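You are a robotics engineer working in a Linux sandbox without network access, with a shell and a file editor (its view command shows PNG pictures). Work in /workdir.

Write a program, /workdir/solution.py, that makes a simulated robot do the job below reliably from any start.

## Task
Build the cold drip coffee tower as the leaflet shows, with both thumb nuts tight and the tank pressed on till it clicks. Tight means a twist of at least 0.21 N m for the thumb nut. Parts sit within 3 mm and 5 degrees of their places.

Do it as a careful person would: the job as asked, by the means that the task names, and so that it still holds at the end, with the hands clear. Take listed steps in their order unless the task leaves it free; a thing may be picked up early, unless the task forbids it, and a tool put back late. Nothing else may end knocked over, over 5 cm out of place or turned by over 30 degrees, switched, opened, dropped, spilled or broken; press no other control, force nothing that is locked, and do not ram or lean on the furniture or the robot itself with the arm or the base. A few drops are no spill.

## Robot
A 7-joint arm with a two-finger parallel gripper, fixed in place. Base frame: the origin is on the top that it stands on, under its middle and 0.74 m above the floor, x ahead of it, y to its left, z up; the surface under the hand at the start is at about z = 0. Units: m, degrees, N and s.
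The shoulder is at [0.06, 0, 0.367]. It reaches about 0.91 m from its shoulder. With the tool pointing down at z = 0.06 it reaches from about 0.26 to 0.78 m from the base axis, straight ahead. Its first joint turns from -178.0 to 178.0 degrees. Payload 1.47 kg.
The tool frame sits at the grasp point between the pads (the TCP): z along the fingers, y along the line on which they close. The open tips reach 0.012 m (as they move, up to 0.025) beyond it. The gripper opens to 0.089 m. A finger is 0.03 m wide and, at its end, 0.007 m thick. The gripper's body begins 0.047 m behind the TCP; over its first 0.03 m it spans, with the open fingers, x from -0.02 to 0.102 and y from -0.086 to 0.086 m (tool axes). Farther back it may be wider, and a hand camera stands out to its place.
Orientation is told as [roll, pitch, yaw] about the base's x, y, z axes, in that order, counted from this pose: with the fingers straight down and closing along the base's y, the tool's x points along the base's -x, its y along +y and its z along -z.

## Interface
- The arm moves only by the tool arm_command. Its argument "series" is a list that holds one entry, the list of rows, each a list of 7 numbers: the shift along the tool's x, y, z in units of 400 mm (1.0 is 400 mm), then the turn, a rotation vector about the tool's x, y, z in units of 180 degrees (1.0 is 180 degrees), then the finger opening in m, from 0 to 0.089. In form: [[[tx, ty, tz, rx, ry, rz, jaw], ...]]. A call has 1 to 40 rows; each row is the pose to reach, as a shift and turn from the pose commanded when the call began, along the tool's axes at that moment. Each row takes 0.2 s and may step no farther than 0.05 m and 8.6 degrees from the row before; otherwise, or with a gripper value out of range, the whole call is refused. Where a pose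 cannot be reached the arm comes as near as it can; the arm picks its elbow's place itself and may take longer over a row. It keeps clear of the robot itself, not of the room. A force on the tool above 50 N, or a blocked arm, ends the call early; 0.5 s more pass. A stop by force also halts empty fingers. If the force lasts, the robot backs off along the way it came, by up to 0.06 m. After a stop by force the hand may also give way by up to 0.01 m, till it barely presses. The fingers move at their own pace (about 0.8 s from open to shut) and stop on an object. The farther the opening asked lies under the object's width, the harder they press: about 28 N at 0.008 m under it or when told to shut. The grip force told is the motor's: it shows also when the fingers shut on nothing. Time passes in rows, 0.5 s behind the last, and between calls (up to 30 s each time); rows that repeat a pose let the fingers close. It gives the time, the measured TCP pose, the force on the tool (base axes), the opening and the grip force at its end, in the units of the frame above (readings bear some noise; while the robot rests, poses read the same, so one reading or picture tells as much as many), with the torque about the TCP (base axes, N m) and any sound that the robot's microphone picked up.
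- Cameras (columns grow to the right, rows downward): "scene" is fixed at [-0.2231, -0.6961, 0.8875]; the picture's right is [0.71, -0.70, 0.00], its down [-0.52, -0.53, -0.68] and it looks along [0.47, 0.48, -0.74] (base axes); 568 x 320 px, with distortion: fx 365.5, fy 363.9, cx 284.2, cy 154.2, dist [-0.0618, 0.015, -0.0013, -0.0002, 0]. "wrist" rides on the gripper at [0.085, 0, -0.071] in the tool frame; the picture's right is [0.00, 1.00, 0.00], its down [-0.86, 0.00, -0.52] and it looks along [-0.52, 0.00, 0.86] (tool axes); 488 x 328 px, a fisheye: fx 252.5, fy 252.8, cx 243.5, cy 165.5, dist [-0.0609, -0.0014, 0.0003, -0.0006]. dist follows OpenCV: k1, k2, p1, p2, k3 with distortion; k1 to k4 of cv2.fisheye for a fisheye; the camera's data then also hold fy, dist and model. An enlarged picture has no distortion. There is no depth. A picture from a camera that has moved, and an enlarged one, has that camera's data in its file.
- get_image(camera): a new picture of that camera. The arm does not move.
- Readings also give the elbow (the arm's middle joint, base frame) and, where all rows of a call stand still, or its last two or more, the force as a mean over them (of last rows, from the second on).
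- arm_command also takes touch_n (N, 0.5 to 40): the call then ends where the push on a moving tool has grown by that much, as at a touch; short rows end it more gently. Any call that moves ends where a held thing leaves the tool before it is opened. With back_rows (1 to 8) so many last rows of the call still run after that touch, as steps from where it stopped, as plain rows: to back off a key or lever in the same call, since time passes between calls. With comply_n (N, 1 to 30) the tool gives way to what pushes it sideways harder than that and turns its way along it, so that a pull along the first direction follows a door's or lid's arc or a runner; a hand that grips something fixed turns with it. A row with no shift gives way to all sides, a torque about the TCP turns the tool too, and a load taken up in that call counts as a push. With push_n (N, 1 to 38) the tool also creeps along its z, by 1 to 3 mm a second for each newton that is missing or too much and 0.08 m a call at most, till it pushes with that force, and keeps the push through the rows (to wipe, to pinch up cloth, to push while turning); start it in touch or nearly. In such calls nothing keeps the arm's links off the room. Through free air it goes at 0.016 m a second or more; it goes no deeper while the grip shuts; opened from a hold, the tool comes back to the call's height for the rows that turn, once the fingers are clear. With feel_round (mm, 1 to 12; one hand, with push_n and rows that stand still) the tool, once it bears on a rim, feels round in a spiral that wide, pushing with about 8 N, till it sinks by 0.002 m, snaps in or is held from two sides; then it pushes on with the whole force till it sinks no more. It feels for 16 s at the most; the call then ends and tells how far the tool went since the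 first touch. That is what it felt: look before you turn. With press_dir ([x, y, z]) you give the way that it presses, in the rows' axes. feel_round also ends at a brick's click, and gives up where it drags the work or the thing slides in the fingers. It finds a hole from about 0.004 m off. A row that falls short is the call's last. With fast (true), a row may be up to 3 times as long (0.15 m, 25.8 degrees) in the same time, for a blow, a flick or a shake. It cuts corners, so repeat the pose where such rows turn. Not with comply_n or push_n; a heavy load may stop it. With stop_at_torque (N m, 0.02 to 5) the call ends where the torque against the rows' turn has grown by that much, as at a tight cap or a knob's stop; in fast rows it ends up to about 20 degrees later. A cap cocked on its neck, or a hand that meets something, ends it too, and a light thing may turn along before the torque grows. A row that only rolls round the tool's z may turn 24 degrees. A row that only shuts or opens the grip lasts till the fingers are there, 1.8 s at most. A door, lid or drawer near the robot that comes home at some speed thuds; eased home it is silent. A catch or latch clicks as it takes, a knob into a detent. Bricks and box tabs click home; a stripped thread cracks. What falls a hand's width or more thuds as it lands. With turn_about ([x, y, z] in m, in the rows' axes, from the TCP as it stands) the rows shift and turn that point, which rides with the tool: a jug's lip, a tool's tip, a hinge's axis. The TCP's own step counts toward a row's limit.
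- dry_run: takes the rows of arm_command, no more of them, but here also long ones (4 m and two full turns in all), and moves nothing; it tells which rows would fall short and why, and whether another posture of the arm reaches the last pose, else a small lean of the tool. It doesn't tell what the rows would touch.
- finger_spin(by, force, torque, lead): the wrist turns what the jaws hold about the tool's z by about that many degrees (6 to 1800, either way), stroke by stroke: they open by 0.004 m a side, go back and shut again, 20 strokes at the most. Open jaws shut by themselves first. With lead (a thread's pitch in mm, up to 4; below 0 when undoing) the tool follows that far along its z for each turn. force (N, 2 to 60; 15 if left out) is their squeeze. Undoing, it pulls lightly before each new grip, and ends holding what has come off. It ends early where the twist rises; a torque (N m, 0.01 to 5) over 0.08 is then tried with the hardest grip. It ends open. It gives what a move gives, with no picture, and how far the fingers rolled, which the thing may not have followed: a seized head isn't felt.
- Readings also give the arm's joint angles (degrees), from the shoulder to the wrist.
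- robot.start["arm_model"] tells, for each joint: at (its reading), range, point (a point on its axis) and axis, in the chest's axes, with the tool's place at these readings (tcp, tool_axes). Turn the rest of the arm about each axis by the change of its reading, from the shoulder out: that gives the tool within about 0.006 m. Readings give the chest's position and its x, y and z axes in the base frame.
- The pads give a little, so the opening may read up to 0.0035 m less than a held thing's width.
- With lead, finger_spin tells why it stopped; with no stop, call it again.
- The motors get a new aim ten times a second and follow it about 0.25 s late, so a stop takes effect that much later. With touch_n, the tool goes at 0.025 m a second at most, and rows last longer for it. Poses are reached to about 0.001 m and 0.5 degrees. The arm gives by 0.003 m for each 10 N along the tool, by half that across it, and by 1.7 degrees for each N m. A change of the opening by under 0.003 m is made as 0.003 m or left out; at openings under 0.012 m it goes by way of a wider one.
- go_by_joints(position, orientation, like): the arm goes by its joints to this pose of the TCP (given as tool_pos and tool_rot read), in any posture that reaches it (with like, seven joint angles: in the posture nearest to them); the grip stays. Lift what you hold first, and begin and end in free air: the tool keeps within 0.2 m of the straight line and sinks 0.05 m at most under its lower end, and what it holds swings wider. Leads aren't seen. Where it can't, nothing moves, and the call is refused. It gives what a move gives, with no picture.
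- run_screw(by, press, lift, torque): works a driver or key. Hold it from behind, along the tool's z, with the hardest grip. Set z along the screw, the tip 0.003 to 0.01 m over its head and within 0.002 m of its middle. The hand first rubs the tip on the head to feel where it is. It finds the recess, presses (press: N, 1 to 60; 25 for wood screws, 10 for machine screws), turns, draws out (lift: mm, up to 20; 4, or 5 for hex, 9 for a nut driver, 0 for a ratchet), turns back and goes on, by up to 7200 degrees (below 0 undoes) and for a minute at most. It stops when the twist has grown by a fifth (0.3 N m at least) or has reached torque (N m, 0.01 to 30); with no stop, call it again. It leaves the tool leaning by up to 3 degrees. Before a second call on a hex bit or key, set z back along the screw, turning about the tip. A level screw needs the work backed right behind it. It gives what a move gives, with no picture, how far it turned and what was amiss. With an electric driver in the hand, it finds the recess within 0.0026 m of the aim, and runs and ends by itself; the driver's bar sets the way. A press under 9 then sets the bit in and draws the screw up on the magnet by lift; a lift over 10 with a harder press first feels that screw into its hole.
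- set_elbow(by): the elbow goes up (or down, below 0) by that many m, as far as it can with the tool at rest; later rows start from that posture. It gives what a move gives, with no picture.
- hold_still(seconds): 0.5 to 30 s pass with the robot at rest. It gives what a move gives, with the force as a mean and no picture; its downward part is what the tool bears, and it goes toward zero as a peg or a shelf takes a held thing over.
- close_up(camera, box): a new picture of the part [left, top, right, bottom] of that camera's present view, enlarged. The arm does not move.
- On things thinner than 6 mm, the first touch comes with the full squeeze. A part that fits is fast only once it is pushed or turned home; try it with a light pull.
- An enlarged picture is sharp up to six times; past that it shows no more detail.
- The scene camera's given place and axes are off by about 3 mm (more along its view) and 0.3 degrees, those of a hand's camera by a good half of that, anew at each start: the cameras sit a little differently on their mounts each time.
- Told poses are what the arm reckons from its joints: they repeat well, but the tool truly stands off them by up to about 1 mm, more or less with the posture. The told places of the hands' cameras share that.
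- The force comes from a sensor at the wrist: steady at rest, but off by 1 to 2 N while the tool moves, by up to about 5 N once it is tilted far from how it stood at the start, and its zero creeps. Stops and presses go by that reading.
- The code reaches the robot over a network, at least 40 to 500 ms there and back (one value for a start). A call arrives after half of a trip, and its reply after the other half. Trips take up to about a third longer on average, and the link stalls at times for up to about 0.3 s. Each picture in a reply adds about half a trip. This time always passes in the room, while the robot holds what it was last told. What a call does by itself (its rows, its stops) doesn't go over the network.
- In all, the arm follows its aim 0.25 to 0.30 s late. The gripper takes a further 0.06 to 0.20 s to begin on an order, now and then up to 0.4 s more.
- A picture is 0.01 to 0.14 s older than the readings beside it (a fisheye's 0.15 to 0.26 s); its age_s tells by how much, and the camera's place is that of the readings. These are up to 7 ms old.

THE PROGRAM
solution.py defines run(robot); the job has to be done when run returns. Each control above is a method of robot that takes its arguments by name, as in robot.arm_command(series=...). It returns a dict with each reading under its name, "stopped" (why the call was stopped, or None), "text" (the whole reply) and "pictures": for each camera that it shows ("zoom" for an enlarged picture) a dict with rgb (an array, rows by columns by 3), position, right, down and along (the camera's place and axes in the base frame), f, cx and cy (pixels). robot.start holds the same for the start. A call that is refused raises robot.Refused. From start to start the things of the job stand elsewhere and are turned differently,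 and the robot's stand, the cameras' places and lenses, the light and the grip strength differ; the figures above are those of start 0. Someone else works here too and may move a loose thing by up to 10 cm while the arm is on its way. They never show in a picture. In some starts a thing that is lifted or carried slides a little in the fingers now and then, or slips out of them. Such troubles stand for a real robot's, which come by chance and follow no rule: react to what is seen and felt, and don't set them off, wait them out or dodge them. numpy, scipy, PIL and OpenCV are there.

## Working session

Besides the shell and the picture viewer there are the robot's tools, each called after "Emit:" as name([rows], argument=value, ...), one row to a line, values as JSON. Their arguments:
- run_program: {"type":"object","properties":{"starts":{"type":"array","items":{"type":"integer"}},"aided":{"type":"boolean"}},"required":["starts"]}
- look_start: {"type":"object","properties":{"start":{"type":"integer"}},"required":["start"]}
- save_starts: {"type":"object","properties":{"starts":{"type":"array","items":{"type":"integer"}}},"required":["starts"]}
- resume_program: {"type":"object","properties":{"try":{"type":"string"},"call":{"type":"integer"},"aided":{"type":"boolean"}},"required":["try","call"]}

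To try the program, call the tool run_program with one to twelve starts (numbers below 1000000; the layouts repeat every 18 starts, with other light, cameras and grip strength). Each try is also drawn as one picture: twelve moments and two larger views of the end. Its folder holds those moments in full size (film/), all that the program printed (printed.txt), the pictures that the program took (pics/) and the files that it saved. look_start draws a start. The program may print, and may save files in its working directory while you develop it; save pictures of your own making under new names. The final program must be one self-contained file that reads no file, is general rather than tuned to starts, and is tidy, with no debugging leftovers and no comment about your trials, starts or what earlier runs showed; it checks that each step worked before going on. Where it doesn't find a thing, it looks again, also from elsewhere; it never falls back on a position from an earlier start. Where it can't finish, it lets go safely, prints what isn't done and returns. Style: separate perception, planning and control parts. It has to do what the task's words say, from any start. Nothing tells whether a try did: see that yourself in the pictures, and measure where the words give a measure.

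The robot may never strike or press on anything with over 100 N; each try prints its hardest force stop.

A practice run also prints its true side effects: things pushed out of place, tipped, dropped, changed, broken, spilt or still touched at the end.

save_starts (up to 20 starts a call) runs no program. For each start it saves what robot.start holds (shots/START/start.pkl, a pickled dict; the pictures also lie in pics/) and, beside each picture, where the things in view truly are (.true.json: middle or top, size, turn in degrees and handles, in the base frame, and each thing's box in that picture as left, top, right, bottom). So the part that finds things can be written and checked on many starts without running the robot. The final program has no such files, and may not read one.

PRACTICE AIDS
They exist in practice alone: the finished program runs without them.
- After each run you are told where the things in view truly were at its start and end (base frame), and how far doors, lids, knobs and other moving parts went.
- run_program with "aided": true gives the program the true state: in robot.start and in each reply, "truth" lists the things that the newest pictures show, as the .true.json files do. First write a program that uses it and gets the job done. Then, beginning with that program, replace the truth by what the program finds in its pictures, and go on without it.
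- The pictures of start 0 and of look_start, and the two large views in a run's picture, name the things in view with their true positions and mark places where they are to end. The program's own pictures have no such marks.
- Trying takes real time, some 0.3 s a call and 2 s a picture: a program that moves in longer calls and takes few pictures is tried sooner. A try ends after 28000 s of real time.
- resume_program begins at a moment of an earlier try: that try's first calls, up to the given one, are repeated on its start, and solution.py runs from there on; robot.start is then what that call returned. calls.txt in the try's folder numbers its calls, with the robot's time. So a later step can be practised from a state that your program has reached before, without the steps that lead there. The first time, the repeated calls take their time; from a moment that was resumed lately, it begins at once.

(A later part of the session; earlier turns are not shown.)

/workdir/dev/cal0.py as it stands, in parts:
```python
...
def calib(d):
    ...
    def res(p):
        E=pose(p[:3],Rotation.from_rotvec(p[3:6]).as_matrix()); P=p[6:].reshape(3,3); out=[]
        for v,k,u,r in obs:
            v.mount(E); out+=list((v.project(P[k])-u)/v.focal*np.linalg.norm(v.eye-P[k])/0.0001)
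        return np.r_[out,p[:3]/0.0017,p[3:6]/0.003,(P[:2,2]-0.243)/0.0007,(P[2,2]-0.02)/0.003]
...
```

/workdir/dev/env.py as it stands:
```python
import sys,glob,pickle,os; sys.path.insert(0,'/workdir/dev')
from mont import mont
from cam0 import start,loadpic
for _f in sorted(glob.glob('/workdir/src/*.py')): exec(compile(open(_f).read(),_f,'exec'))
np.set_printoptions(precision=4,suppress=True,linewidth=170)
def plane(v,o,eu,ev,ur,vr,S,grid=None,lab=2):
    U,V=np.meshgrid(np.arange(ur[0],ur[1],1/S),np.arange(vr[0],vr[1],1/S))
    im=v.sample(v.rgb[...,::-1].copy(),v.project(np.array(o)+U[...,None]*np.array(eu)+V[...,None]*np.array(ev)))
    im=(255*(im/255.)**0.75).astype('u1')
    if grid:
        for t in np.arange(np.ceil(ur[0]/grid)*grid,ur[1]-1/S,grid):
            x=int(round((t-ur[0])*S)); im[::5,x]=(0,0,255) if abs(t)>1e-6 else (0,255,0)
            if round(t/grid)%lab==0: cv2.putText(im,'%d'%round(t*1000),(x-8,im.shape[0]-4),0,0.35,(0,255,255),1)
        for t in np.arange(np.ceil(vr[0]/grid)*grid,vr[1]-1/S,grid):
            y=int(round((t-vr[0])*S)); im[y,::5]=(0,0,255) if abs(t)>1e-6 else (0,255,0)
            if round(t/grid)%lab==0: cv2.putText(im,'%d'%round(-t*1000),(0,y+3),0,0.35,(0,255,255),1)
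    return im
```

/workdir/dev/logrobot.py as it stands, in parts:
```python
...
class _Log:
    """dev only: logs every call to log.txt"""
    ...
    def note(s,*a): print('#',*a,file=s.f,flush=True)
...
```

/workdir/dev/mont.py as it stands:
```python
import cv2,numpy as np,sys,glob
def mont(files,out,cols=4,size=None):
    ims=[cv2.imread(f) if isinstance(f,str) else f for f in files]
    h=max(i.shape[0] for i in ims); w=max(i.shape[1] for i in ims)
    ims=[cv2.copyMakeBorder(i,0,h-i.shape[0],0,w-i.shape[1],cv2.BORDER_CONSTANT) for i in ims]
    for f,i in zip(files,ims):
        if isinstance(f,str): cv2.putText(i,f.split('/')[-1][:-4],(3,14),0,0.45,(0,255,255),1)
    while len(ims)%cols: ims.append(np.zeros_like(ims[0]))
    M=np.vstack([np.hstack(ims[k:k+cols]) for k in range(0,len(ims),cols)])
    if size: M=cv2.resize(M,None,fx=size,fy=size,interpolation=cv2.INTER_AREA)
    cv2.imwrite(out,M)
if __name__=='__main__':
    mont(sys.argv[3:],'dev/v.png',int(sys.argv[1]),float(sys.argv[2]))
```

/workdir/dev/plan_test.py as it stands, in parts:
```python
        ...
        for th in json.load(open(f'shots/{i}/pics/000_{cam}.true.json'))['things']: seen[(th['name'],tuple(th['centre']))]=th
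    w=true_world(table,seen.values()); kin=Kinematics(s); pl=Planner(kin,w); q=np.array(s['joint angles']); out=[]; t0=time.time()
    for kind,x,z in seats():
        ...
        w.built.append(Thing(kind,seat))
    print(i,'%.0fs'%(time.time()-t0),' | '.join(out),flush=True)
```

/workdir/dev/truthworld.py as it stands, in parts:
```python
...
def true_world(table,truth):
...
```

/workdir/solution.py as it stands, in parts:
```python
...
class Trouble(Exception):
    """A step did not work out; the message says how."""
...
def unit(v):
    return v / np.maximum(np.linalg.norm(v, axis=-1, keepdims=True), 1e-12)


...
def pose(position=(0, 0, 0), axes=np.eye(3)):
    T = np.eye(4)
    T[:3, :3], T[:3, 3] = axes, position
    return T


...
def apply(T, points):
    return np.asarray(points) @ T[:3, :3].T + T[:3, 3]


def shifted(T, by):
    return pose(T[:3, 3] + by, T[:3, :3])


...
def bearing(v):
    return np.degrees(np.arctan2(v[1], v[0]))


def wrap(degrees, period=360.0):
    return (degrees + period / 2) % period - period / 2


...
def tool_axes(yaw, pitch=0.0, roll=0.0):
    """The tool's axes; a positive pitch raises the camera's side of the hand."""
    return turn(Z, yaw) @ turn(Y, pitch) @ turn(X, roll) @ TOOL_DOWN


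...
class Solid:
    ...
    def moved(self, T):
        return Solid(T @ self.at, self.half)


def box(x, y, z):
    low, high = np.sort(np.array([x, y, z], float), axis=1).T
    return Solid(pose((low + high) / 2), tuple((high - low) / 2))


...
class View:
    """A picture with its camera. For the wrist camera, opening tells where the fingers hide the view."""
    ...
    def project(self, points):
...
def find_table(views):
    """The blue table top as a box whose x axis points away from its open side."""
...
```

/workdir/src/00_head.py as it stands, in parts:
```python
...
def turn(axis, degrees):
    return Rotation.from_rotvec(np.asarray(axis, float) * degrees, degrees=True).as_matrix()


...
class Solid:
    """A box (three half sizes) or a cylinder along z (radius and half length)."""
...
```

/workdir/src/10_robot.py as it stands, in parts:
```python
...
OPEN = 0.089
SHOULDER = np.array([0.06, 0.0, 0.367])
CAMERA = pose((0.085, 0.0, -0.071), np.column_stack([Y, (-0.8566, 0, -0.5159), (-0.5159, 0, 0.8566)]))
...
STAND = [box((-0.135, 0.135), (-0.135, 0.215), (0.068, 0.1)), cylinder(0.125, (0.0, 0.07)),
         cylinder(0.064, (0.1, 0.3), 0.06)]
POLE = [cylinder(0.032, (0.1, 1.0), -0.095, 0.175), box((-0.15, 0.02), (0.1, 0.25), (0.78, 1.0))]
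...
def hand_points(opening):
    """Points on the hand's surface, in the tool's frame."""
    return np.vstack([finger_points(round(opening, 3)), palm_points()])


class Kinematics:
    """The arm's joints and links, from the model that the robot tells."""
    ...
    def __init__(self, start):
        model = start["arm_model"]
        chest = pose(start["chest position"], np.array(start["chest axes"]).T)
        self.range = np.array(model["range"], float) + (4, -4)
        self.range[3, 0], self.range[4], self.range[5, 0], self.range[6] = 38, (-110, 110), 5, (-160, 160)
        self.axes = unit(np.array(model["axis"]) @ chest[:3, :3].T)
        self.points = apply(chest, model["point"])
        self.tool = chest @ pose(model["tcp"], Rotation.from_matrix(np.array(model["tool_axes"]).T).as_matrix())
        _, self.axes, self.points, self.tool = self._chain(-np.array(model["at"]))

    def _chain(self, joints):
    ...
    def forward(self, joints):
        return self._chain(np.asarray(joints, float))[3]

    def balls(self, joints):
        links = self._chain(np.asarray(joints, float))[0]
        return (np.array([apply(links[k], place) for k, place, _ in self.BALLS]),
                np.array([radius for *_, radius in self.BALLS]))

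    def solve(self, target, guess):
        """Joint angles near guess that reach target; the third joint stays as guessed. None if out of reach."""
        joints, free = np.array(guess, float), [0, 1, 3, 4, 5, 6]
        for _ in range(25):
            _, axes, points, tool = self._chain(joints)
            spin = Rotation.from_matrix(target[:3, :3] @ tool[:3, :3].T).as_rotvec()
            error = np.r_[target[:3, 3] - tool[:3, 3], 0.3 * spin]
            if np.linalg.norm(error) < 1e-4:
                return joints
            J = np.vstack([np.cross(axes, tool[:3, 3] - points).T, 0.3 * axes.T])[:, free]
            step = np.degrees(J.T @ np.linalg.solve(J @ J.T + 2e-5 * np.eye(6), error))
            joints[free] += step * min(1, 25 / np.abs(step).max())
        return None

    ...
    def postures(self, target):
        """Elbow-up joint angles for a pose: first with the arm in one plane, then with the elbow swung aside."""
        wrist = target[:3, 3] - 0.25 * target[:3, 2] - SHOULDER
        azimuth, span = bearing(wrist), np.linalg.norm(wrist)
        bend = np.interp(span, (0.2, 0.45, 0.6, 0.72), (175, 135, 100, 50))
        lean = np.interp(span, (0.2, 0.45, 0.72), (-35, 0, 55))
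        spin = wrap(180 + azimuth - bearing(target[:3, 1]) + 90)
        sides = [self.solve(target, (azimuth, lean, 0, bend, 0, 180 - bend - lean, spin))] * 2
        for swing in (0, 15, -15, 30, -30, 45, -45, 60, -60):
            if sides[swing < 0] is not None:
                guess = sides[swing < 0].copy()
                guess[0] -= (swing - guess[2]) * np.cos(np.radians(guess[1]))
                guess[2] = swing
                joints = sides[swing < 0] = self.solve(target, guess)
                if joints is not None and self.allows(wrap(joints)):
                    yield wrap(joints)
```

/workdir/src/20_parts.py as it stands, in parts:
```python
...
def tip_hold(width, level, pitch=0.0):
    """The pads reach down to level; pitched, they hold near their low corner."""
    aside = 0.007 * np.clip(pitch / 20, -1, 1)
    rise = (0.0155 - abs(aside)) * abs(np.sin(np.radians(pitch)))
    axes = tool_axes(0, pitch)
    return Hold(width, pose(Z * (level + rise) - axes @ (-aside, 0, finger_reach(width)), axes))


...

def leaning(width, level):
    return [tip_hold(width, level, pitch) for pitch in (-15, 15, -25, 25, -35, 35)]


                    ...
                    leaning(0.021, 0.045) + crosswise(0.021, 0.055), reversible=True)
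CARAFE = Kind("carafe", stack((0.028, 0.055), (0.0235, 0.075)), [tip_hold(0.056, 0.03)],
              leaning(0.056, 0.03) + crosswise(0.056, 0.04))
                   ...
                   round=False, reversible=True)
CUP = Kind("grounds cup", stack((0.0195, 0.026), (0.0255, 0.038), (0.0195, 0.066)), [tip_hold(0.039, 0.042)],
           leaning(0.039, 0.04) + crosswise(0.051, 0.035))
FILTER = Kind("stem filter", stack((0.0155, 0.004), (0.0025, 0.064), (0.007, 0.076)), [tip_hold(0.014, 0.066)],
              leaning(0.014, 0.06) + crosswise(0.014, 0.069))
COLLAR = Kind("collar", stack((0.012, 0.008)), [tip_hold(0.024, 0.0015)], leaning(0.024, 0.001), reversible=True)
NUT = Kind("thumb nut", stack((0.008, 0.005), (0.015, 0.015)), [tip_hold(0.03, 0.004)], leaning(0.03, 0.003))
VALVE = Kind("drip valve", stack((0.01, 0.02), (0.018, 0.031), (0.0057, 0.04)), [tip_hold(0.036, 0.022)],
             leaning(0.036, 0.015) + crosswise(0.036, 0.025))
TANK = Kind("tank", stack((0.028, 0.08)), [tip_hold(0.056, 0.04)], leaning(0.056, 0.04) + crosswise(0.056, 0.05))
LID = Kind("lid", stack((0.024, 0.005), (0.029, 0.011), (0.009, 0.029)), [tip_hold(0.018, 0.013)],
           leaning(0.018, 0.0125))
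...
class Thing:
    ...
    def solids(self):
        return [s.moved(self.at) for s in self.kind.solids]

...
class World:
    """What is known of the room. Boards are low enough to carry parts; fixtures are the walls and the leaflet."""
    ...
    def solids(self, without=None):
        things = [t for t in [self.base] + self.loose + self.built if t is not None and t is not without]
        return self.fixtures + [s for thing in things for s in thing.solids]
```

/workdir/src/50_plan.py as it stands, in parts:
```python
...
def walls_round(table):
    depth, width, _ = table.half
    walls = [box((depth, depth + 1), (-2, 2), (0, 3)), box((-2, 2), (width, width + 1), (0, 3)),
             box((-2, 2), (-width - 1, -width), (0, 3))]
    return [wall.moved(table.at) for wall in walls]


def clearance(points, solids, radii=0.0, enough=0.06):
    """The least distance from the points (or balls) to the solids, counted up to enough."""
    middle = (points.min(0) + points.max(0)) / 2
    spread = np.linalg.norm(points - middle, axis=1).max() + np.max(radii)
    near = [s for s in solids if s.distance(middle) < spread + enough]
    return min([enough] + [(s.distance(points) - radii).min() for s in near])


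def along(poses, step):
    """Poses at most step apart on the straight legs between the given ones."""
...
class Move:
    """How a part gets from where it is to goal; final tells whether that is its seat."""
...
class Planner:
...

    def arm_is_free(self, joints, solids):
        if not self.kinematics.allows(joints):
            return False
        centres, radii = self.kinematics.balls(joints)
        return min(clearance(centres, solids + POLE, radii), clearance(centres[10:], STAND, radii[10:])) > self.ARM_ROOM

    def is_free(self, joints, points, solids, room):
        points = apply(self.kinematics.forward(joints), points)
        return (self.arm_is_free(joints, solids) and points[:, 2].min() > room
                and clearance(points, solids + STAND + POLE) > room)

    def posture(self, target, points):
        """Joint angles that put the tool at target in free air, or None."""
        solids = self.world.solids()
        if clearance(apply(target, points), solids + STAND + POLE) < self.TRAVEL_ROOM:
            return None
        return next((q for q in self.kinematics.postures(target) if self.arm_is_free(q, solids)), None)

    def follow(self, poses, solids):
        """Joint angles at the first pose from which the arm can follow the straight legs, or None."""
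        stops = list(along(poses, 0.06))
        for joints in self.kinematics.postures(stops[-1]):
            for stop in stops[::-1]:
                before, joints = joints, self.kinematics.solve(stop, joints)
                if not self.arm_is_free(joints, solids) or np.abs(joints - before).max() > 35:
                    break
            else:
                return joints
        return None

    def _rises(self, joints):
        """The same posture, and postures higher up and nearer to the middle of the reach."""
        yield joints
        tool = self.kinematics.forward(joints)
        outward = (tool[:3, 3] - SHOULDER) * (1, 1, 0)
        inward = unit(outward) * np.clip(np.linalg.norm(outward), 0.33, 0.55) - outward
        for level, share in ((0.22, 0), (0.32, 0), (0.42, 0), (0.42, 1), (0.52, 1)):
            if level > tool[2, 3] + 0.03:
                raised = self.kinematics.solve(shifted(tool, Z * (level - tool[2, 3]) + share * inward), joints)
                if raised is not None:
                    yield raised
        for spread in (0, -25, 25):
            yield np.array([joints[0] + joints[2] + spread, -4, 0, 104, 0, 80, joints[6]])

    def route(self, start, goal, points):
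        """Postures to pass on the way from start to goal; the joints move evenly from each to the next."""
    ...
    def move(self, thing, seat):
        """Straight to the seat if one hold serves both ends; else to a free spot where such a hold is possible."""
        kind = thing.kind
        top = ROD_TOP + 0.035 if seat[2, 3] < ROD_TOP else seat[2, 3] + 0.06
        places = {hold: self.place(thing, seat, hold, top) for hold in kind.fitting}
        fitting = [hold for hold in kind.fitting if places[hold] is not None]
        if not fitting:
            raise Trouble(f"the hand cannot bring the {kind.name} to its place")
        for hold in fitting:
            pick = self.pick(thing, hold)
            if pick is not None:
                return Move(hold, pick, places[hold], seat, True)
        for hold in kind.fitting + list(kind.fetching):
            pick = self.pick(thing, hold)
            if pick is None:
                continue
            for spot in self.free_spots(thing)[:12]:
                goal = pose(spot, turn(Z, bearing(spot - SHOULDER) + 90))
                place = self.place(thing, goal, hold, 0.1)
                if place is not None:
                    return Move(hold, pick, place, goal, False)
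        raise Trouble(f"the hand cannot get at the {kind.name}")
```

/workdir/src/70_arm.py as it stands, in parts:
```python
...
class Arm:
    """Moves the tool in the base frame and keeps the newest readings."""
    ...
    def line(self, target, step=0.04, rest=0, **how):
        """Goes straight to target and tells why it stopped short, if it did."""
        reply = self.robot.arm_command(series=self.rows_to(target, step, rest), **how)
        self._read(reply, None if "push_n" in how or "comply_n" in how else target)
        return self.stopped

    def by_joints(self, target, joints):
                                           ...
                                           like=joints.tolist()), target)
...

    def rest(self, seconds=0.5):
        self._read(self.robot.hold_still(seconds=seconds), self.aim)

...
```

```bash
cd /workdir; python3 - <<'E'
s=open('src/10_robot.py').read()
s=s.replace("        self.range[3, 0], self.range[4], self.range[5, 0], self.range[6] = 38, (-110, 110), 5, (-160, 160)\n",
"        self.range[3:] = (38, self.range[3, 1] + 2.5), (-115, 115), (-35, self.range[5, 1]), (-160, 160)\n")
s=s.replace("for swing in (0, 15, -15, 30, -30, 45, -45, 60, -60):","for swing in [0] + [side * size for size in range(15, 106, 15) for side in (1, -1)]:")
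open('src/10_robot.py','w').write(s)
s=open('src/50_plan.py').read()
s=s.replace('''    def follow(self, poses, solids):''','''    def vantage(self, point, level, points, turns=(0, 45, -45, 90, -90, 135, -135), pitches=(15, 0, 30, -12, 42)):
        """Joint angles at which the camera, level high, looks at point; None if there are none.

        Turns count from the camera standing outward."""
        for spin, pitch in sorted(itertools.product(turns, pitches),
                                  key=lambda pair: turns.index(pair[0]) + 1.5 * pitches.index(pair[1])):
            axes = tool_axes(bearing(point - SHOULDER) + 180 + spin, pitch)
            sight = axes @ CAMERA[:3, 2]
            eye = point + sight * (level - point[2]) / sight[2]
            joints = self.posture(pose(eye - axes @ CAMERA[:3, 3], axes), points)
            if joints is not None and -42 < joints[1] and abs(joints[2]) < 50:
                return joints
        return None

    def follow(self, poses, solids):''')
open('src/50_plan.py','w').write(s)
s=open('src/70_arm.py').read()
s=s.replace('''    def rest(self''','''    def travel(self, planner, goal, points):
        """Goes by joints to the posture goal; points are the hand and its load, in the tool's frame."""
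        for stop in planner.route(self.joints, goal, points):
            start = self.joints
            count = int(np.ceil(np.abs((stop - start) * (1, 1.2, 1, 1, 0.7, 0.7, 0.3)).max() / 65))
            for k in range(count):
                joints = start + (stop - start) * (k + 1) / count
                if self.by_joints(planner.kinematics.forward(joints), joints):
                    raise Trouble(f"the arm was stopped on its way: {self.stopped}")

    def rest(self''')
open('src/70_arm.py','w').write(s)
E
cat > dev/x_survey2.py <<'E'

def run(robot):
    robot=_Log(robot); arm=Arm(robot); kin=Kinematics(robot.start)
    data={'survey':[], 'calib':[]}; truth={}
    def pic(cam='wrist',box=None):
        r=robot.get_image(camera=cam) if box is None else robot.close_up(camera=cam,box=[float(b) for b in box])
        for t in r.get('truth',[]): truth[(t['name'],round(t['centre'][0],2),round(t['centre'][1],2))]=t
        return r['pictures']['zoom' if box else cam]
    P=robot.start['pictures']; data['start']=robot.start
    def zoom(c,half):
        v=View(P['wrist']); v.at=arm.at@CAMERA; u=v.project(np.array(c)); h=max(40,252*half/np.linalg.norm(v.eye-c))
        if not (20<u[0]<468 and 20<u[1]<300): return None
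        return pic(box=np.clip([u[0]-h,u[1]-h,u[0]+h,u[1]+h],0,[488,328,488,328]).tolist())
    table=find_table([View(P['scene']),View(P['wrist'],OPEN)]); walls=walls_round(table)
    world=World(table,walls+[box((-table.half[0],1),(-1,1),(0,0.29)).moved(table.at)]); pl=Planner(kin,world); H=hand_points(OPEN)[::3]
    arm.line(shifted(arm.at,Z*(0.36-arm.at[2,3])))
    spots=[]
    for v in (-0.45,0.4):
        for u in (-0.72,-0.36,0,0.36,0.72):
            c=apply(table.at,(v*table.half[0],u*table.half[1],0.02)); d=(c-SHOULDER)*(1,1,0); r=np.linalg.norm(d)
            c=c+unit(d)*(np.clip(r,0.2,0.72)-r)
            q=pl.vantage(c,0.45,H)
            if q is None: robot.note('no spot',u,v)
            else: spots.append(q)
    for q in sorted(spots,key=lambda q:q[0]+q[2]):
        try: arm.travel(pl,q,H)
        except (robot.Refused,Trouble) as e: robot.note('fail',e); continue
        arm.rest(); data['survey'].append(pic())
        for name,c in (('leaflet',apply(table.at,(0.27,-0.1,0.15))),):
            if not any(t['name']==name for t in truth.values()): zoom(c,0.05)
        ls=[t for t in truth.values() if t['name']=='long sleeve']
        if ls and not any(t['name']=='parts board' for t in truth.values()): zoom(np.array(ls[0]['centre'])*(1,1,0),0.05)
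    data['scene']=pic('scene')
    data['truth']=list(truth.values()); data['table']=(table.at,table.half)
    _pk.dump(data,open('survey.pkl','wb'))
    world=true_world(table,truth.values()); pl=Planner(kin,world); b=world.base.at; c=b[:3,3]; az=bearing(c-SHOULDER)
    for y in sorted((bearing(b[:3,0])+90*k+45 for k in range(4)),key=lambda y:wrap(180+az-y)):
        q=pl.posture(pose(c+Z*0.31,tool_axes(y)),H)
        if q is None: robot.note('no calib',y); continue
        try: arm.travel(pl,q,H)
        except (robot.Refused,Trouble) as e: robot.note('fail',e); continue
        arm.rest()
        data['calib'].append([zoom(apply(b,(0.07,0,0.243)),0.02),zoom(apply(b,(-0.07,0,0.243)),0.02),zoom(c+Z*0.02,0.06),pic()])
    _pk.dump(data,open('survey.pkl','wb'))
E
cat src/*.py dev/logrobot.py dev/truthworld.py dev/x_survey2.py > solution.py
```

```text
(no output)
```

Emit:
run_program(starts=[39,53], aided=true)

```text
start 39: the program ran to its end; ended at 63 s after 64 calls; force stops 0; side effects: none; picture: runs/011_start39/film.png
truly, at the start (base frame, m): drip tower base middle [0.298, -0.111, 0.122], turned -84.0 degrees; long sleeve middle [0.433, 0.317, 0.063], turned -90.0 degrees; short sleeve middle [0.456, 0.062, 0.038], turned -85.0 degrees; rod collar middle [0.514, 0.179, 0.004], turned 65.0 degrees; long sleeve middle [0.433, 0.247, 0.063], turned -90.0 degrees; short sleeve middle [0.266, 0.344, 0.038], turned 34.0 degrees; rod collar middle [0.31, 0.211, 0.004], turned 65.0 degrees; wide hole shelf middle [0.158, 0.182, 0.025], turned -92.0 degrees; small hole shelf middle [0.246, 0.178, 0.025], turned -92.0 degrees; small carafe middle [0.176, -0.195, 0.037], turned 19.0 degrees; grounds cup middle [0.007, -0.384, 0.033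], turned -12.0 degrees; stem filter middle [0.082, -0.297, 0.038], turned -139.0 degrees; drip valve middle [0.42, -0.109, 0.02], turned -25.0 degrees; tank lid middle [0.381, -0.376, 0.015], turned 138.0 degrees; thumb nut middle [0.404, 0.023, 0.008], turned -85.0 degrees; thumb nut middle [0.131, 0.309, 0.008], turned -8.0 degrees
truly, at the end (base frame, m): drip tower base middle [0.298, -0.111, 0.122], turned -84.0 degrees; long sleeve middle [0.433, 0.317, 0.063], turned -90.0 degrees; short sleeve middle [0.456, 0.062, 0.038], turned -85.0 degrees; rod collar middle [0.514, 0.179, 0.004], turned 65.0 degrees; long sleeve middle [0.433, 0.247, 0.063], turned -90.0 degrees; short sleeve middle [0.266, 0.344, 0.038], turned 34.0 degrees; rod collar middle [0.31, 0.211, 0.004], turned 65.0 degrees; wide hole shelf middle [0.158, 0.182, 0.025], turned -92.0 degrees; small hole shelf middle [0.246, 0.178, 0.025], turned -92.0 degrees; small carafe middle [0.176, -0.195, 0.037], turned 19.0 degrees; grounds cup middle [0.007, -0.384, 0.033], turned -12.0 degrees; stem filter middle [0.082, -0.297, 0.038], turned -139.0 degrees; drip valve middle [0.42, -0.109, 0.02], turned -25.0 degrees; tank lid middle [0.381, -0.376, 0.015], turned 138.0 degrees; thumb nut middle [0.404, 0.023, 0.008], turned -85.0 degrees; thumb nut middle [0.131, 0.309, 0.008], turned -8.0 degrees

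start 53: the program ran to its end; ended at 88 s after 78 calls; force stops 0; side effects: none; picture: runs/011_start53/film.png
truly, at the start (base frame, m): drip tower base middle [0.175, -0.183, 0.122], turned -104.0 degrees; long sleeve middle [0.566, -0.047, 0.063], turned -135.0 degrees; short sleeve middle [0.347, -0.072, 0.038], turned -161.0 degrees; rod collar middle [0.425, 0.157, 0.004], turned -32.0 degrees; long sleeve middle [0.516, -0.096, 0.063], turned -135.0 degrees; short sleeve middle [0.481, -0.214, 0.038], turned -12.0 degrees; wide hole shelf middle [0.28, 0.089, 0.025], turned -142.0 degrees; small hole shelf middle [0.334, 0.02, 0.025], turned -142.0 degrees; small carafe middle [0.246, -0.351, 0.037], turned -57.0 degrees; grounds cup middle [-0.083, -0.382, 0.033], turned -170.0 degrees; stem filter middle [0.03, -0.605, 0.038], turned -123.0 degrees; drip valve middle [0.057, -0.357, 0.02], turned -157.0 degrees; tank lid middle [0.033, -0.496, 0.015], turned 39.0 degrees; thumb nut middle [0.377, -0.156, 0.018], turned 117.0 degrees; thumb nut middle [0.306, -0.297, 0.008], turned 177.0 degrees; water tank middle [-0.122, -0.27, 0.028], turned -84.0 degrees
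truly, at the end (base frame, m): drip tower base middle [0.175, -0.183, 0.122], turned -104.0 degrees; long sleeve middle [0.566, -0.047, 0.063], turned -135.0 degrees; short sleeve middle [0.347, -0.072, 0.038], turned -161.0 degrees; rod collar middle [0.425, 0.157, 0.004], turned -32.0 degrees; long sleeve middle [0.516, -0.096, 0.063], turned -135.0 degrees; short sleeve middle [0.481, -0.214, 0.038], turned -12.0 degrees; rod collar middle [0.65, -0.147, 0.004], turned -156.0 degrees; wide hole shelf middle [0.28, 0.089, 0.025], turned -142.0 degrees; small hole shelf middle [0.334, 0.02, 0.025], turned -142.0 degrees; small carafe middle [0.246, -0.351, 0.037], turned -57.0 degrees; grounds cup middle [-0.083, -0.382, 0.033], turned -170.0 degrees; stem filter middle [0.03, -0.605, 0.038], turned -123.0 degrees; drip valve middle [0.057, -0.357, 0.02], turned -157.0 degrees; tank lid middle [0.033, -0.496, 0.015], turned 39.0 degrees; thumb nut middle [0.377, -0.156, 0.018], turned 117.0 degrees; thumb nut middle [0.306, -0.297, 0.008], turned 177.0 degrees
```

```bash
cd /workdir; grep -h "^#\|REFUSED" runs/011_*/log.txt | cut -c1-300; tail -1 runs/011_start53/log.txt | cut -c1-50; python3 - <<'E'
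exec(open('dev/cal0.py').read())
for r in ('011_start39','011_start53'):
    d=pickle.load(open(f'runs/{r}/survey.pkl','rb')); print(len(d['survey']),len(d['calib']),[(t['name'],t['centre'],t['yaw']) for t in d['truth'] if t['name'] not in ()and t['name'] in('leaflet','parts board','water tank') or 'rack' in t['name']])
    ims=[p['rgb'][...,::-1].copy() for row in d['calib'] for p in row[:3] if p is not None]
    mont(ims,'dev/v.png',6,0.5)
    d['calib']=[row[:3] for row in d['calib']]
    calib(d)
E
```

```text
# fail there is no free way for the arm
78 [81] get_image {'camera': 'wrist'} 
9 4 [('water tank', [0.288, -0.321, 0.028], 83.0), ('leaflet', [0.584, -0.108, 0.133], -90.0)]
E mm [-0.5154 -1.5005  0.0914] deg [-0.0897 -0.0897 -0.0357] rms mm 1.1772663464794877 span 0.1378584552209967 z [0.2427 0.2432 0.031 ] mid [ 0.2982 -0.1108] [ 0.2986 -0.1107] [ 0.298 -0.111] [ 2.8582  2.9703 34.3043  2.9517  2.9757 34.2372  2.9713  2.9852 34.3283  2.961   2.9492 34.1998]
10 4 [('water tank', [-0.122, -0.27, 0.028], -84.0)]
E mm [0.5643 0.0521 0.4477] deg [0.0656 0.2292 0.0737] rms mm 1.2905329015597786 span 0.14060508896265927 z [0.2428 0.2431 0.0273] mid [ 0.1754 -0.183 ] [ 0.1755 -0.1829] [ 0.175 -0.183] [ 2.5832  2.9859 34.4745  3.0202  3.0247 34.5367  3.0033  3.0275 34.533   3.0037  2.9787 34.5356]
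```

View /workdir/dev/v.png

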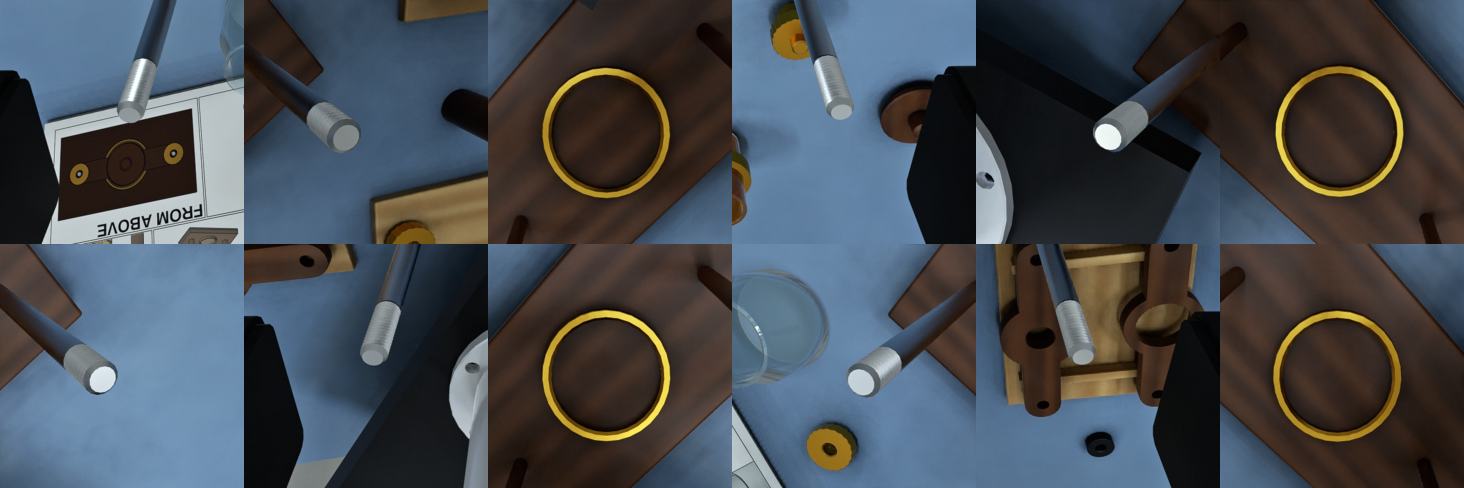

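```bash
cd /workdir; cat >> dev/cal0.py <<'E'
E
python3 - <<'E'
src=open('/workdir/dev/cal0.py').read().replace("    P=p[6:].reshape(3,3)\n    print","    P=p[6:].reshape(3,3); print(np.round(s.fun[:-9].reshape(-1,6)*0.1,2)); global OBS; OBS=obs\n    print")
exec(src)
ims=[]
for r in ('011_start39','011_start53'):
    d=pickle.load(open(f'runs/{r}/survey.pkl','rb'))
    d['calib']=[row[:3] for row in d['calib']]
    calib(d)
    for v,k,u,rr in OBS:
        if k<2:
            im=v.rgb[...,::-1].copy(); cv2.circle(im,tuple(np.int32(u)),2,(0,0,255),-1); x,y=np.int32(u); ims.append(cv2.copyMakeBorder(im,80,80,80,80,0)[y:y+160,x:x+160])
mont(ims,'dev/v.png',8,1)
E
```

```text
[[-0.58  5.68 -0.   -0.26 -0.08 -0.23]
 [-0.07 -0.48  0.05 -0.03  0.09 -0.07]
 [ 0.03 -0.04  0.31  0.03  0.24  0.04]
 [ 0.06  0.07 -0.18  0.18 -0.1   0.29]]
E mm [-0.5154 -1.5005  0.0914] deg [-0.0897 -0.0897 -0.0357] rms mm 1.1772663464794877 span 0.1378584552209967 z [0.2427 0.2432 0.031 ] mid [ 0.2982 -0.1108] [ 0.2986 -0.1107] [ 0.298 -0.111] [ 2.8582  2.9703 34.3043  2.9517  2.9757 34.2372  2.9713  2.9852 34.3283  2.961   2.9492 34.1998]
[[ 0.49  6.29 -0.03 -0.03 -0.    0.02]
 [-0.09 -0.08  0.01 -0.03  0.07 -0.07]
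 [ 0.04  0.08  0.    0.11 -0.    0.16]
 [-0.04 -0.16 -0.09 -0.01 -0.01 -0.07]]
E mm [0.5643 0.0521 0.4477] deg [0.0656 0.2292 0.0737] rms mm 1.2905329015597786 span 0.14060508896265927 z [0.2428 0.2431 0.0273] mid [ 0.1754 -0.183 ] [ 0.1755 -0.1829] [ 0.175 -0.183] [ 2.5832  2.9859 34.4745  3.0202  3.0247 34.5367  3.0033  3.0275 34.533   3.0037  2.9787 34.5356]
```

View /workdir/dev/v.png

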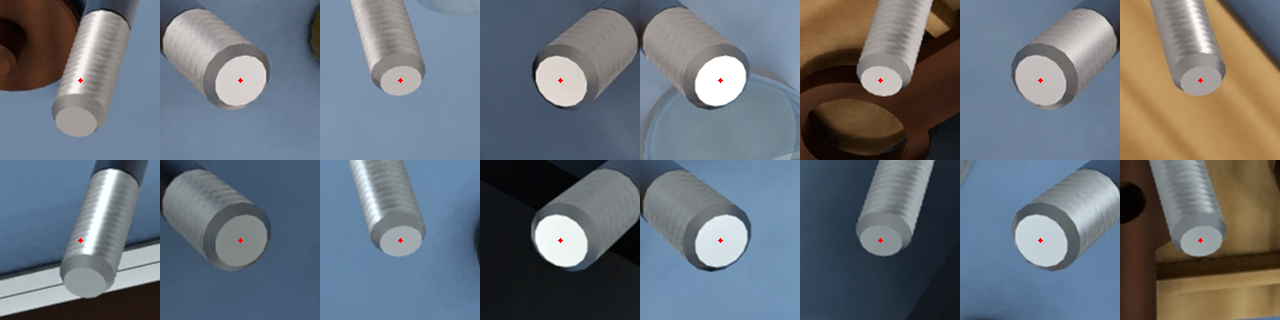

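```bash
cd /workdir; python3 - <<'E'
s=open('dev/plan_test.py').read()
s=s.replace("    w=true_world(table,seen.values())","""    for f in glob.glob('runs/*/survey.pkl'):
        if int(f.split('start')[1].split('/')[0])%18==i:
            for th in pickle.load(open(f,'rb'))['truth']:
                if th['name'] in ('leaflet','parts board') or not any(k[0]==th['name'] and np.linalg.norm(np.subtract(k[1],th['centre']))<0.01 for k in seen): seen[(th['name'],tuple(th['centre']))]=th
    w=true_world(table,seen.values())""")
s=s.replace("print(i,'%.0fs'%(time.time()-t0),' | '.join(out),flush=True)","import re; print(i,'%.0fs'%(time.time()-t0),' | '.join(x for x in out if os.environ.get('ALL') or '*' in x or '!!!' in x or not ' h0' in x or re.search(r' h\\d+ [0-6]/|/[0-5] s',x)),flush=True)")
open('dev/plan_test.py','w').write(s)
s=open('src/20_parts.py').read()
s=s.replace('''def leaning(width, level):
    return [tip_hold(width, level, pitch) for pitch in (-15, 15, -25, 25, -35, 35)]
''','''def upright(width, level):
    return [tip_hold(width, level, pitch) for pitch in (0, -12, 12, -22, 22)]


def leaning(width, level):
    return [tip_hold(width, level, pitch) for pitch in (-12, 12, -22, 22, -32, 32)]
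''')
s=s.replace("[tip_hold(0.056, 0.03)]","upright(0.056, 0.03)").replace("[tip_hold(0.039, 0.042)]","upright(0.039, 0.041)").replace("[tip_hold(0.014, 0.066)]","upright(0.014, 0.0645)").replace("[tip_hold(0.036, 0.022)]","upright(0.036, 0.0215)").replace("[tip_hold(0.018, 0.013)]","upright(0.018, 0.013)")
s=s.replace("[tip_hold(0.024, 0.0015)]","upright(0.024, 0.0015)")
open('src/20_parts.py','w').write(s)
s=open('src/50_plan.py').read()
old=s[s.index("        places = {hold"):s.index("        for hold in kind.fitting + list")]
new='''        fits = False
        for hold in kind.fitting:
            place = self.place(thing, seat, hold, top)
            pick = place and self.pick(thing, hold)
            if pick is not None:
                return Move(hold, pick, place, seat, True)
            fits |= place is not None
        if not fits:
            raise Trouble(f"the hand cannot bring the {kind.name} to its place")
'''
s=s.replace(old,new)
open('src/50_plan.py','w').write(s)
E
(python3 dev/plan_test.py 0 3 > /tmp/a.txt 2>&1 &  python3 dev/plan_test.py 14 17 > /tmp/b.txt 2>&1; wait); cat /tmp/a.txt /tmp/b.txt
```

```text
Traceback (most recent call last):
  File "/workdir/dev/plan_test.py", line 10, in <module>
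    for th in pickle.load(open(f,'rb'))['truth']:
              ~~~~~~~~~~~~~~~~~~~~~~~~~^^^^^^^^^
TypeError: tuple indices must be integers or slices, not str
14 34s !!! carafe: the hand cannot bring the carafe to its place | grounds h1 60/6 s0/-30 r22 | stem fi h1 60/6 s0/-30 r22 | short s h1 59/7 s0/0 r12 | collar h3 14/8 s0/0 r11 | thumb n* h1 26/60 s0/0 r11 | drip va h1 47/16 s0/-30 r12 | !!! tank: the hand cannot bring the tank to its place | lid h1 42/60 s0/-15 r11
17 38s !!! carafe: the hand cannot bring the carafe to its place | wide-ho h1 50/8 s0/45 r13 | grounds h1 43/16 s0/30 r11 | stem fi h1 14/22 s0/30 r22 | short s h1 60/7 s0/0 r22 | collar h1 27/8 s0/-15 r21 | !!! thumb nut: the hand cannot bring the thumb nut to its place | !!! thumb nut: the hand cannot get at the thumb nut | drip va h1 60/20 s0/-30 r22 | tank* h5 60/60 s0/0 r11
```

```bash
cd /workdir; sed -i "s#for f in glob.glob('runs/\*/survey.pkl'):#for f in sorted(glob.glob('runs/*/survey.pkl'))[1:]:#" dev/plan_test.py; ls runs/*/survey.pkl; cat > /tmp/t.py <<'E'
exec(open('/workdir/dev/env.py').read()); exec(open('/workdir/dev/truthworld.py').read())
d=pickle.load(open('runs/011_start53/survey.pkl','rb')); table=Solid(*d['table']); w=true_world(table,d['truth']); w.fixtures.pop(); kin=Kinematics(d['start']); pl=Planner(kin,w)
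for x in (-1,1): w.built.append(Thing(LONG_SLEEVE,w.base.at@pose((x*ROD_X,0,0.02))))
def show(T,zs):
    for q in kin.postures(shifted(T,Z*zs[0])):
        out=[]
        for z in zs:
            q=kin.solve(shifted(T,Z*z),q)
            if q is None: break
            B,R=kin.balls(q); out.append('%s p%.0f s%.0f w%.0f'%(np.round(q).astype(int).tolist(),1000*clearance(B,POLE,R),1000*clearance(B[10:],STAND,R[10:]),1000*clearance(B,w.solids(),R)))
        print(' | '.join(out))
T=w.base.at@pose((0,0,0.02),turn(Z,-30))@CARAFE.fitting[0].tool; show(T,[0,0.09,0.17,0.25])
print()
T=w.base.at@pose((0,0,0.02),turn(Z,-30))@CARAFE.fitting[1].tool; show(T,[0,0.09,0.17,0.25])
print()
T=w.base.at@pose((-0.07,0,0.228),turn(Z,-90))@NUT.fitting[0].tool; print(T[:3,3]); show(T,[0,0.05])
E
python3 /tmp/t.py
```

```text
runs/007_start18/survey.pkl
runs/007_start19/survey.pkl
runs/007_start20/survey.pkl
runs/008_start19/survey.pkl
runs/010_start18/survey.pkl
runs/010_start32/survey.pkl
runs/011_start39/survey.pkl
runs/011_start53/survey.pkl
[-58, 1, 0, 178, 0, 1, -104] p60 s31 w23 | [-58, -35, 0, 179, 0, 37, -104] p14 s60 w60 | [-58, -51, 0, 171, 0, 60, -104] p-50 s60 w60 | [-58, -55, 0, 159, 0, 76, -104] p-62 s60 w60
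[-77, 1, 15, 178, -10, 1, -97] p60 s29 w26 | [-68, -36, 15, 178, 14, 38, -113] p16 s60 w60 | [-72, -53, 15, 171, 14, 62, -115] p-62 s60 w60 | [-77, -57, 15, 159, 13, 78, -118] p-60 s60 w60
[-39, 1, -15, 178, 10, 1, -110] p60 s29 w20 | [-48, -36, -15, 178, -14, 38, -95] p11 s60 w60 | [-44, -53, -15, 171, -14, 62, -93] p-38 s60 w60 | [-39, -57, -15, 159, -13, 78, -90] p-33 s60 w60
[-97, 1, 30, 177, -27, 2, -86] p60 s26 w31 | [-78, -38, 30, 178, 29, 40, -122] p19 s60 w60 | [-86, -57, 30, 170, 27, 66, -127] p-6 s60 w60 | [-99, -65, 30, 158, 27, 84, -134] p52 s60 w60
[-19, 2, -30, 177, 27, 2, -121] p60 s23 w15 | [-38, -38, -30, 178, -29, 40, -86] p18 s60 w60 | [-30, -57, -30, 170, -27, 66, -81] p2 s60 w60 | [-17, -65, -30, 158, -27, 84, -74] p16 s60 w60
[-119, 4, 45, 175, -48, 3, -72] p60 s30 w39 | [-89, -43, 45, 176, 42, 46, -132] p41 s60 w60 | [-103, -68, 45, 168, 42, 77, -140] p60 s60 w60
[3, 4, -45, 175, 48, 3, -136] p60 s10 w12 | [-26, -43, -45, 176, -42, 46, -76] p32 s60 w60 | [-13, -68, -45, 168, -42, 77, -67] p20 s60 w60
[-138, 8, 60, 173, -66, 8, -59] p60 s39 w45 | [-119, -2, 60, 150, -177, -31, 72] p60 s60 w60 | [-142, -40, 60, 150, -140, -60, 23] p60 s60 w60
[22, 8, -60, 173, 66, 8, -149] p37 s7 w10 | [3, -2, -60, 150, 177, -31, -280] p60 s60 w60 | [26, -40, -60, 150, 140, -60, -231] p28 s60 w60
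[-158, 25, 75, 170, -83, 25, -48] p60 s50 w39 | [-136, -4, 75, 150, -173, -31, 67] p60 s60 w60
[42, 25, -75, 170, 83, 25, -160] p27 s11 w11 | [20, -4, -75, 150, 173, -31, -275] p39 s60 w60

[-64, 1, 0, 172, -76, 12, -35] p60 s45 w24 | [-50, -37, 0, 180, -20, 38, -80] p7 s60 w60 | [-46, -53, 0, 172, -14, 61, -86] p-54 s60 w60 | [-45, -57, 0, 161, -12, 77, -88] p-59 s60 w60
[-79, 1, 15, 172, -76, 12, -35] p60 s45 w24 | [-59, -38, 15, 180, -5, 37, -89] p8 s60 w60 | [-60, -55, 15, 172, 0, 60, -97] p-48 s60 w60 | [-64, -59, 15, 161, 1, 75, -102] p-76 s60 w60
[-49, 1, -15, 172, -76, 11, -35] p60 s44 w24 | [-39, -37, -15, 179, -33, 41, -71] p18 s60 w60 | [-32, -54, -15, 171, -27, 65, -75] p-9 s60 w60 | [-25, -59, -15, 159, -25, 82, -74] p12 s60 w60
[-94, 1, 30, 172, -77, 12, -35] p60 s45 w24 | [-68, -40, 30, 180, 12, 37, -99] p10 s60 w60 | [-73, -59, 30, 172, 16, 62, -109] p-51 s60 w60 | [-85, -67, 30, 160, 17, 78, -119] p-1 s60 w60
[-34, 1, -30, 172, -75, 11, -35] p60 s44 w24 | [-27, -40, -30, 177, -45, 46, -64] p33 s60 w60 | [-16, -59, -30, 170, -39, 73, -64] p21 s60 w60 | [-1, -67, -30, 157, -38, 94, -58] p12 s60 w60
[-110, 2, 45, 172, -77, 13, -34] p60 s45 w25 | [-77, -45, 45, 179, 28, 40, -110] p17 s60 w60 | [-88, -69, 45, 171, 33, 69, -124] p36 s60 w60
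[-19, 1, -45, 172, -75, 11, -36] p60 s44 w24 | [-14, -46, -45, 176, -56, 55, -56] p37 s60 w60 | [3, -72, -45, 167, -52, 89, -51] p9 s60 w60
[-125, 2, 60, 172, -78, 14, -34] p60 s46 w25 | [-87, -53, 60, 177, 46, 47, -122] p50 s60 w60 | [-112, -99, 60, 167, 56, 95, -147] p60 s60 w60
[-4, 2, -60, 172, -74, 10, -36] p60 s43 w24 | [0, -59, -60, 174, -67, 70, -48] p16 s60 w60
[-141, 6, 75, 171, -81, 17, -32] p60 s48 w25 | [-97, -73, 75, 175, 65, 65, -135] p60 s60 w60
[12, 3, -75, 173, -72, 9, -38] p50 s42 w23 | [17, -100, -75, 172, -84, 111, -39] p17 s60 w60
[-149, -9, 90, 175, -56, 3, -49] p60 s30 w19 | [-151, 164, 90, 178, -141, 173, -67] p60 s25 w8
[31, 9, -90, 175, -56, 3, -49] p30 s30 w19 | [29, -164, -90, 178, -141, 173, -67] p31 s25 w8
[-168, -3, 105, 173, -72, 9, -38] p60 s42 w23 | [-163, 100, 105, 172, -84, 111, -39] p60 s60 w60
[40, -5, -105, 171, -81, 17, -32] p27 s48 w25 | [83, 72, -105, 175, 65, 65, -135] p10 s60 w60

[ 0.1919 -0.1151  0.2564]
[-41, -68, 0, 174, 0, 74, -27] p-57 s60 w60 | [-41, -68, 0, 166, 0, 82, -27] p-57 s60 w60
[-56, -69, 15, 174, 15, 75, -40] p-54 s60 w60 | [-61, -70, 15, 166, 14, 84, -43] p-60 s60 w60
[-26, -69, -15, 174, -15, 75, -14] p4 s60 w60 | [-21, -70, -15, 166, -14, 84, -11] p8 s60 w60
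[-73, -76, 30, 173, 29, 82, -55] p-32 s60 w60 | [-85, -79, 30, 164, 29, 93, -63] p24 s60 w60
[-9, -76, -30, 173, -29, 82, 1] p15 s60 w60 | [3, -79, -30, 164, -29, 93, 9] p8 s60 w60
[-97, -93, 45, 170, 46, 100, -76] p60 s60 w60
[15, -93, -45, 170, -46, 100, 21] p14 s60 w60
```

```bash
cd /workdir; rm runs/007_start*/survey.pkl; sed -i "s#survey.pkl'))\[1:\]:#survey.pkl')):#" dev/plan_test.py; python3 - <<'E'
s=open('src/10_robot.py').read()
i=s.index('    def solve(self')
s=s[:i]+'''    def _rates(self, joints):
        _, axes, points, tool = self._chain(joints)
        return tool, np.vstack([np.cross(axes, tool[:3, 3] - points).T, 0.3 * axes.T])

    def solve(self, target, guess, free=np.ones(7)):
        """Joint angles near guess that reach target with the free joints; None if it is out of reach."""
        joints = np.array(guess, float)
        for _ in range(25):
            tool, J = self._rates(joints)
            spin = Rotation.from_matrix(target[:3, :3] @ tool[:3, :3].T).as_rotvec()
            error = np.r_[target[:3, 3] - tool[:3, 3], 0.3 * spin]
            if np.linalg.norm(error) < 1e-4:
                return joints
            J = J * free
            step = np.degrees(J.T @ np.linalg.solve(J @ J.T + 2e-5 * np.eye(6), error))
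            joints += step * min(1, 25 / np.abs(step).max())
        return None

    def allows(self, joints):
        return joints is not None and ((joints >= self.range[:, 0]) & (joints <= self.range[:, 1])).all()

    def postures(self, target):
        """Elbow-up joint angles for a pose: first with the arm in one plane, then with the elbow swung aside."""
        wrist = target[:3, 3] - 0.25 * target[:3, 2] - SHOULDER
        azimuth, span = bearing(wrist), np.linalg.norm(wrist)
        bend = np.interp(span, (0.2, 0.45, 0.6, 0.72), (175, 135, 100, 50))
        lean = np.interp(span, (0.2, 0.45, 0.72), (-35, 0, 55))
        spin = wrap(180 + azimuth - bearing(target[:3, 1]) + 90)
        joints = self.solve(target, (azimuth, lean, 0, bend, 0, 180 - bend - lean, spin), np.arange(7) != 2)
        queue = [] if joints is None else [(joints, np.eye(7)[2] * (1, -1)[side], 0) for side in (0, 1)]
        for count, (joints, swing, steps) in enumerate(queue):
            if count and self.allows(wrap(joints)):
                yield wrap(joints)
            idle = np.linalg.svd(self._rates(joints)[1])[2][-1]
            idle *= np.sign(idle @ swing)
            further = self.solve(target, joints + 22 * idle) if steps < 7 else None
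            if further is not None:
                queue.append((further, idle, steps + 1))
'''
open('src/10_robot.py','w').write(s)
s=open('src/50_plan.py').read()
old=s[s.index("    def arm_is_free"):s.index("    def is_free")]
new='''    def arm_is_free(self, joints, solids, own_room=ARM_ROOM):
        if not self.kinematics.allows(joints):
            return False
        centres, radii = self.kinematics.balls(joints)
        return (clearance(centres, solids, radii) > self.ARM_ROOM
                and min(clearance(centres, POLE, radii), clearance(centres[10:], STAND, radii[10:])) > own_room)

'''
s=s.replace(old,new)
old=s[s.index("        stops = list(along(poses, 0.06))"):s.index("    def _rises")]
new='''        for start in self.kinematics.postures(poses[0]):
            joints = start
            for k, stop in enumerate(along(poses, 0.05)):
                before, joints = joints, self.kinematics.solve(stop, joints)
                if not self.arm_is_free(joints, solids, 0.012 if k else 0.025) or np.abs(joints - before).max() > 35:
                    break
            else:
                return start
        return None

'''
s=s.replace(old,new)
s=s.replace("top = ROD_TOP + 0.035 if seat[2, 3] < ROD_TOP else seat[2, 3] + 0.06","top = max(ROD_TOP + 0.03, seat[2, 3] + 0.05)")
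open('src/50_plan.py','w').write(s)
E
(python3 dev/plan_test.py 0 3 > /tmp/a.txt 2>&1 &  python3 dev/plan_test.py 14 17 > /tmp/b.txt 2>&1; wait); cat /tmp/a.txt /tmp/b.txt
```

```text
0 24s thumb n* h1 7/23 s0/0 r31 | !!! thumb nut: there is no free way for the arm | tank* h9 26/60 s0/0 r11
3 17s !!! long sleeve: there is no free way for the arm | !!! long sleeve: there is no free way for the arm | !!! carafe: there is no free way for the arm | !!! wide-hole shelf: the hand cannot get at the wide-hole shelf | !!! grounds cup: there is no free way for the arm | !!! stem filter: there is no free way for the arm | !!! short sleeve: there is no free way for the arm | !!! short sleeve: there is no free way for the arm | !!! small-hole shelf: there is no free way for the arm | !!! collar: there is no free way for the arm | !!! collar: the hand cannot get at the collar | !!! thumb nut: there is no free way for the arm | !!! thumb nut: there is no free way for the arm | !!! drip valve: there is no free way for the arm | !!! tank: the hand cannot get at the tank | !!! lid: there is no free way for the arm
14 31s collar h3 14/8 s0/0 r22 | thumb n* h1 26/60 s0/0 r11 | tank* h5 60/60 s0/0 r21
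17 40s !!! carafe: the hand cannot bring the carafe to its place | stem fi h0 3/26 s15/27 r22 | !!! thumb nut: the hand cannot get at the thumb nut | tank* h5 60/60 s0/0 r11
```

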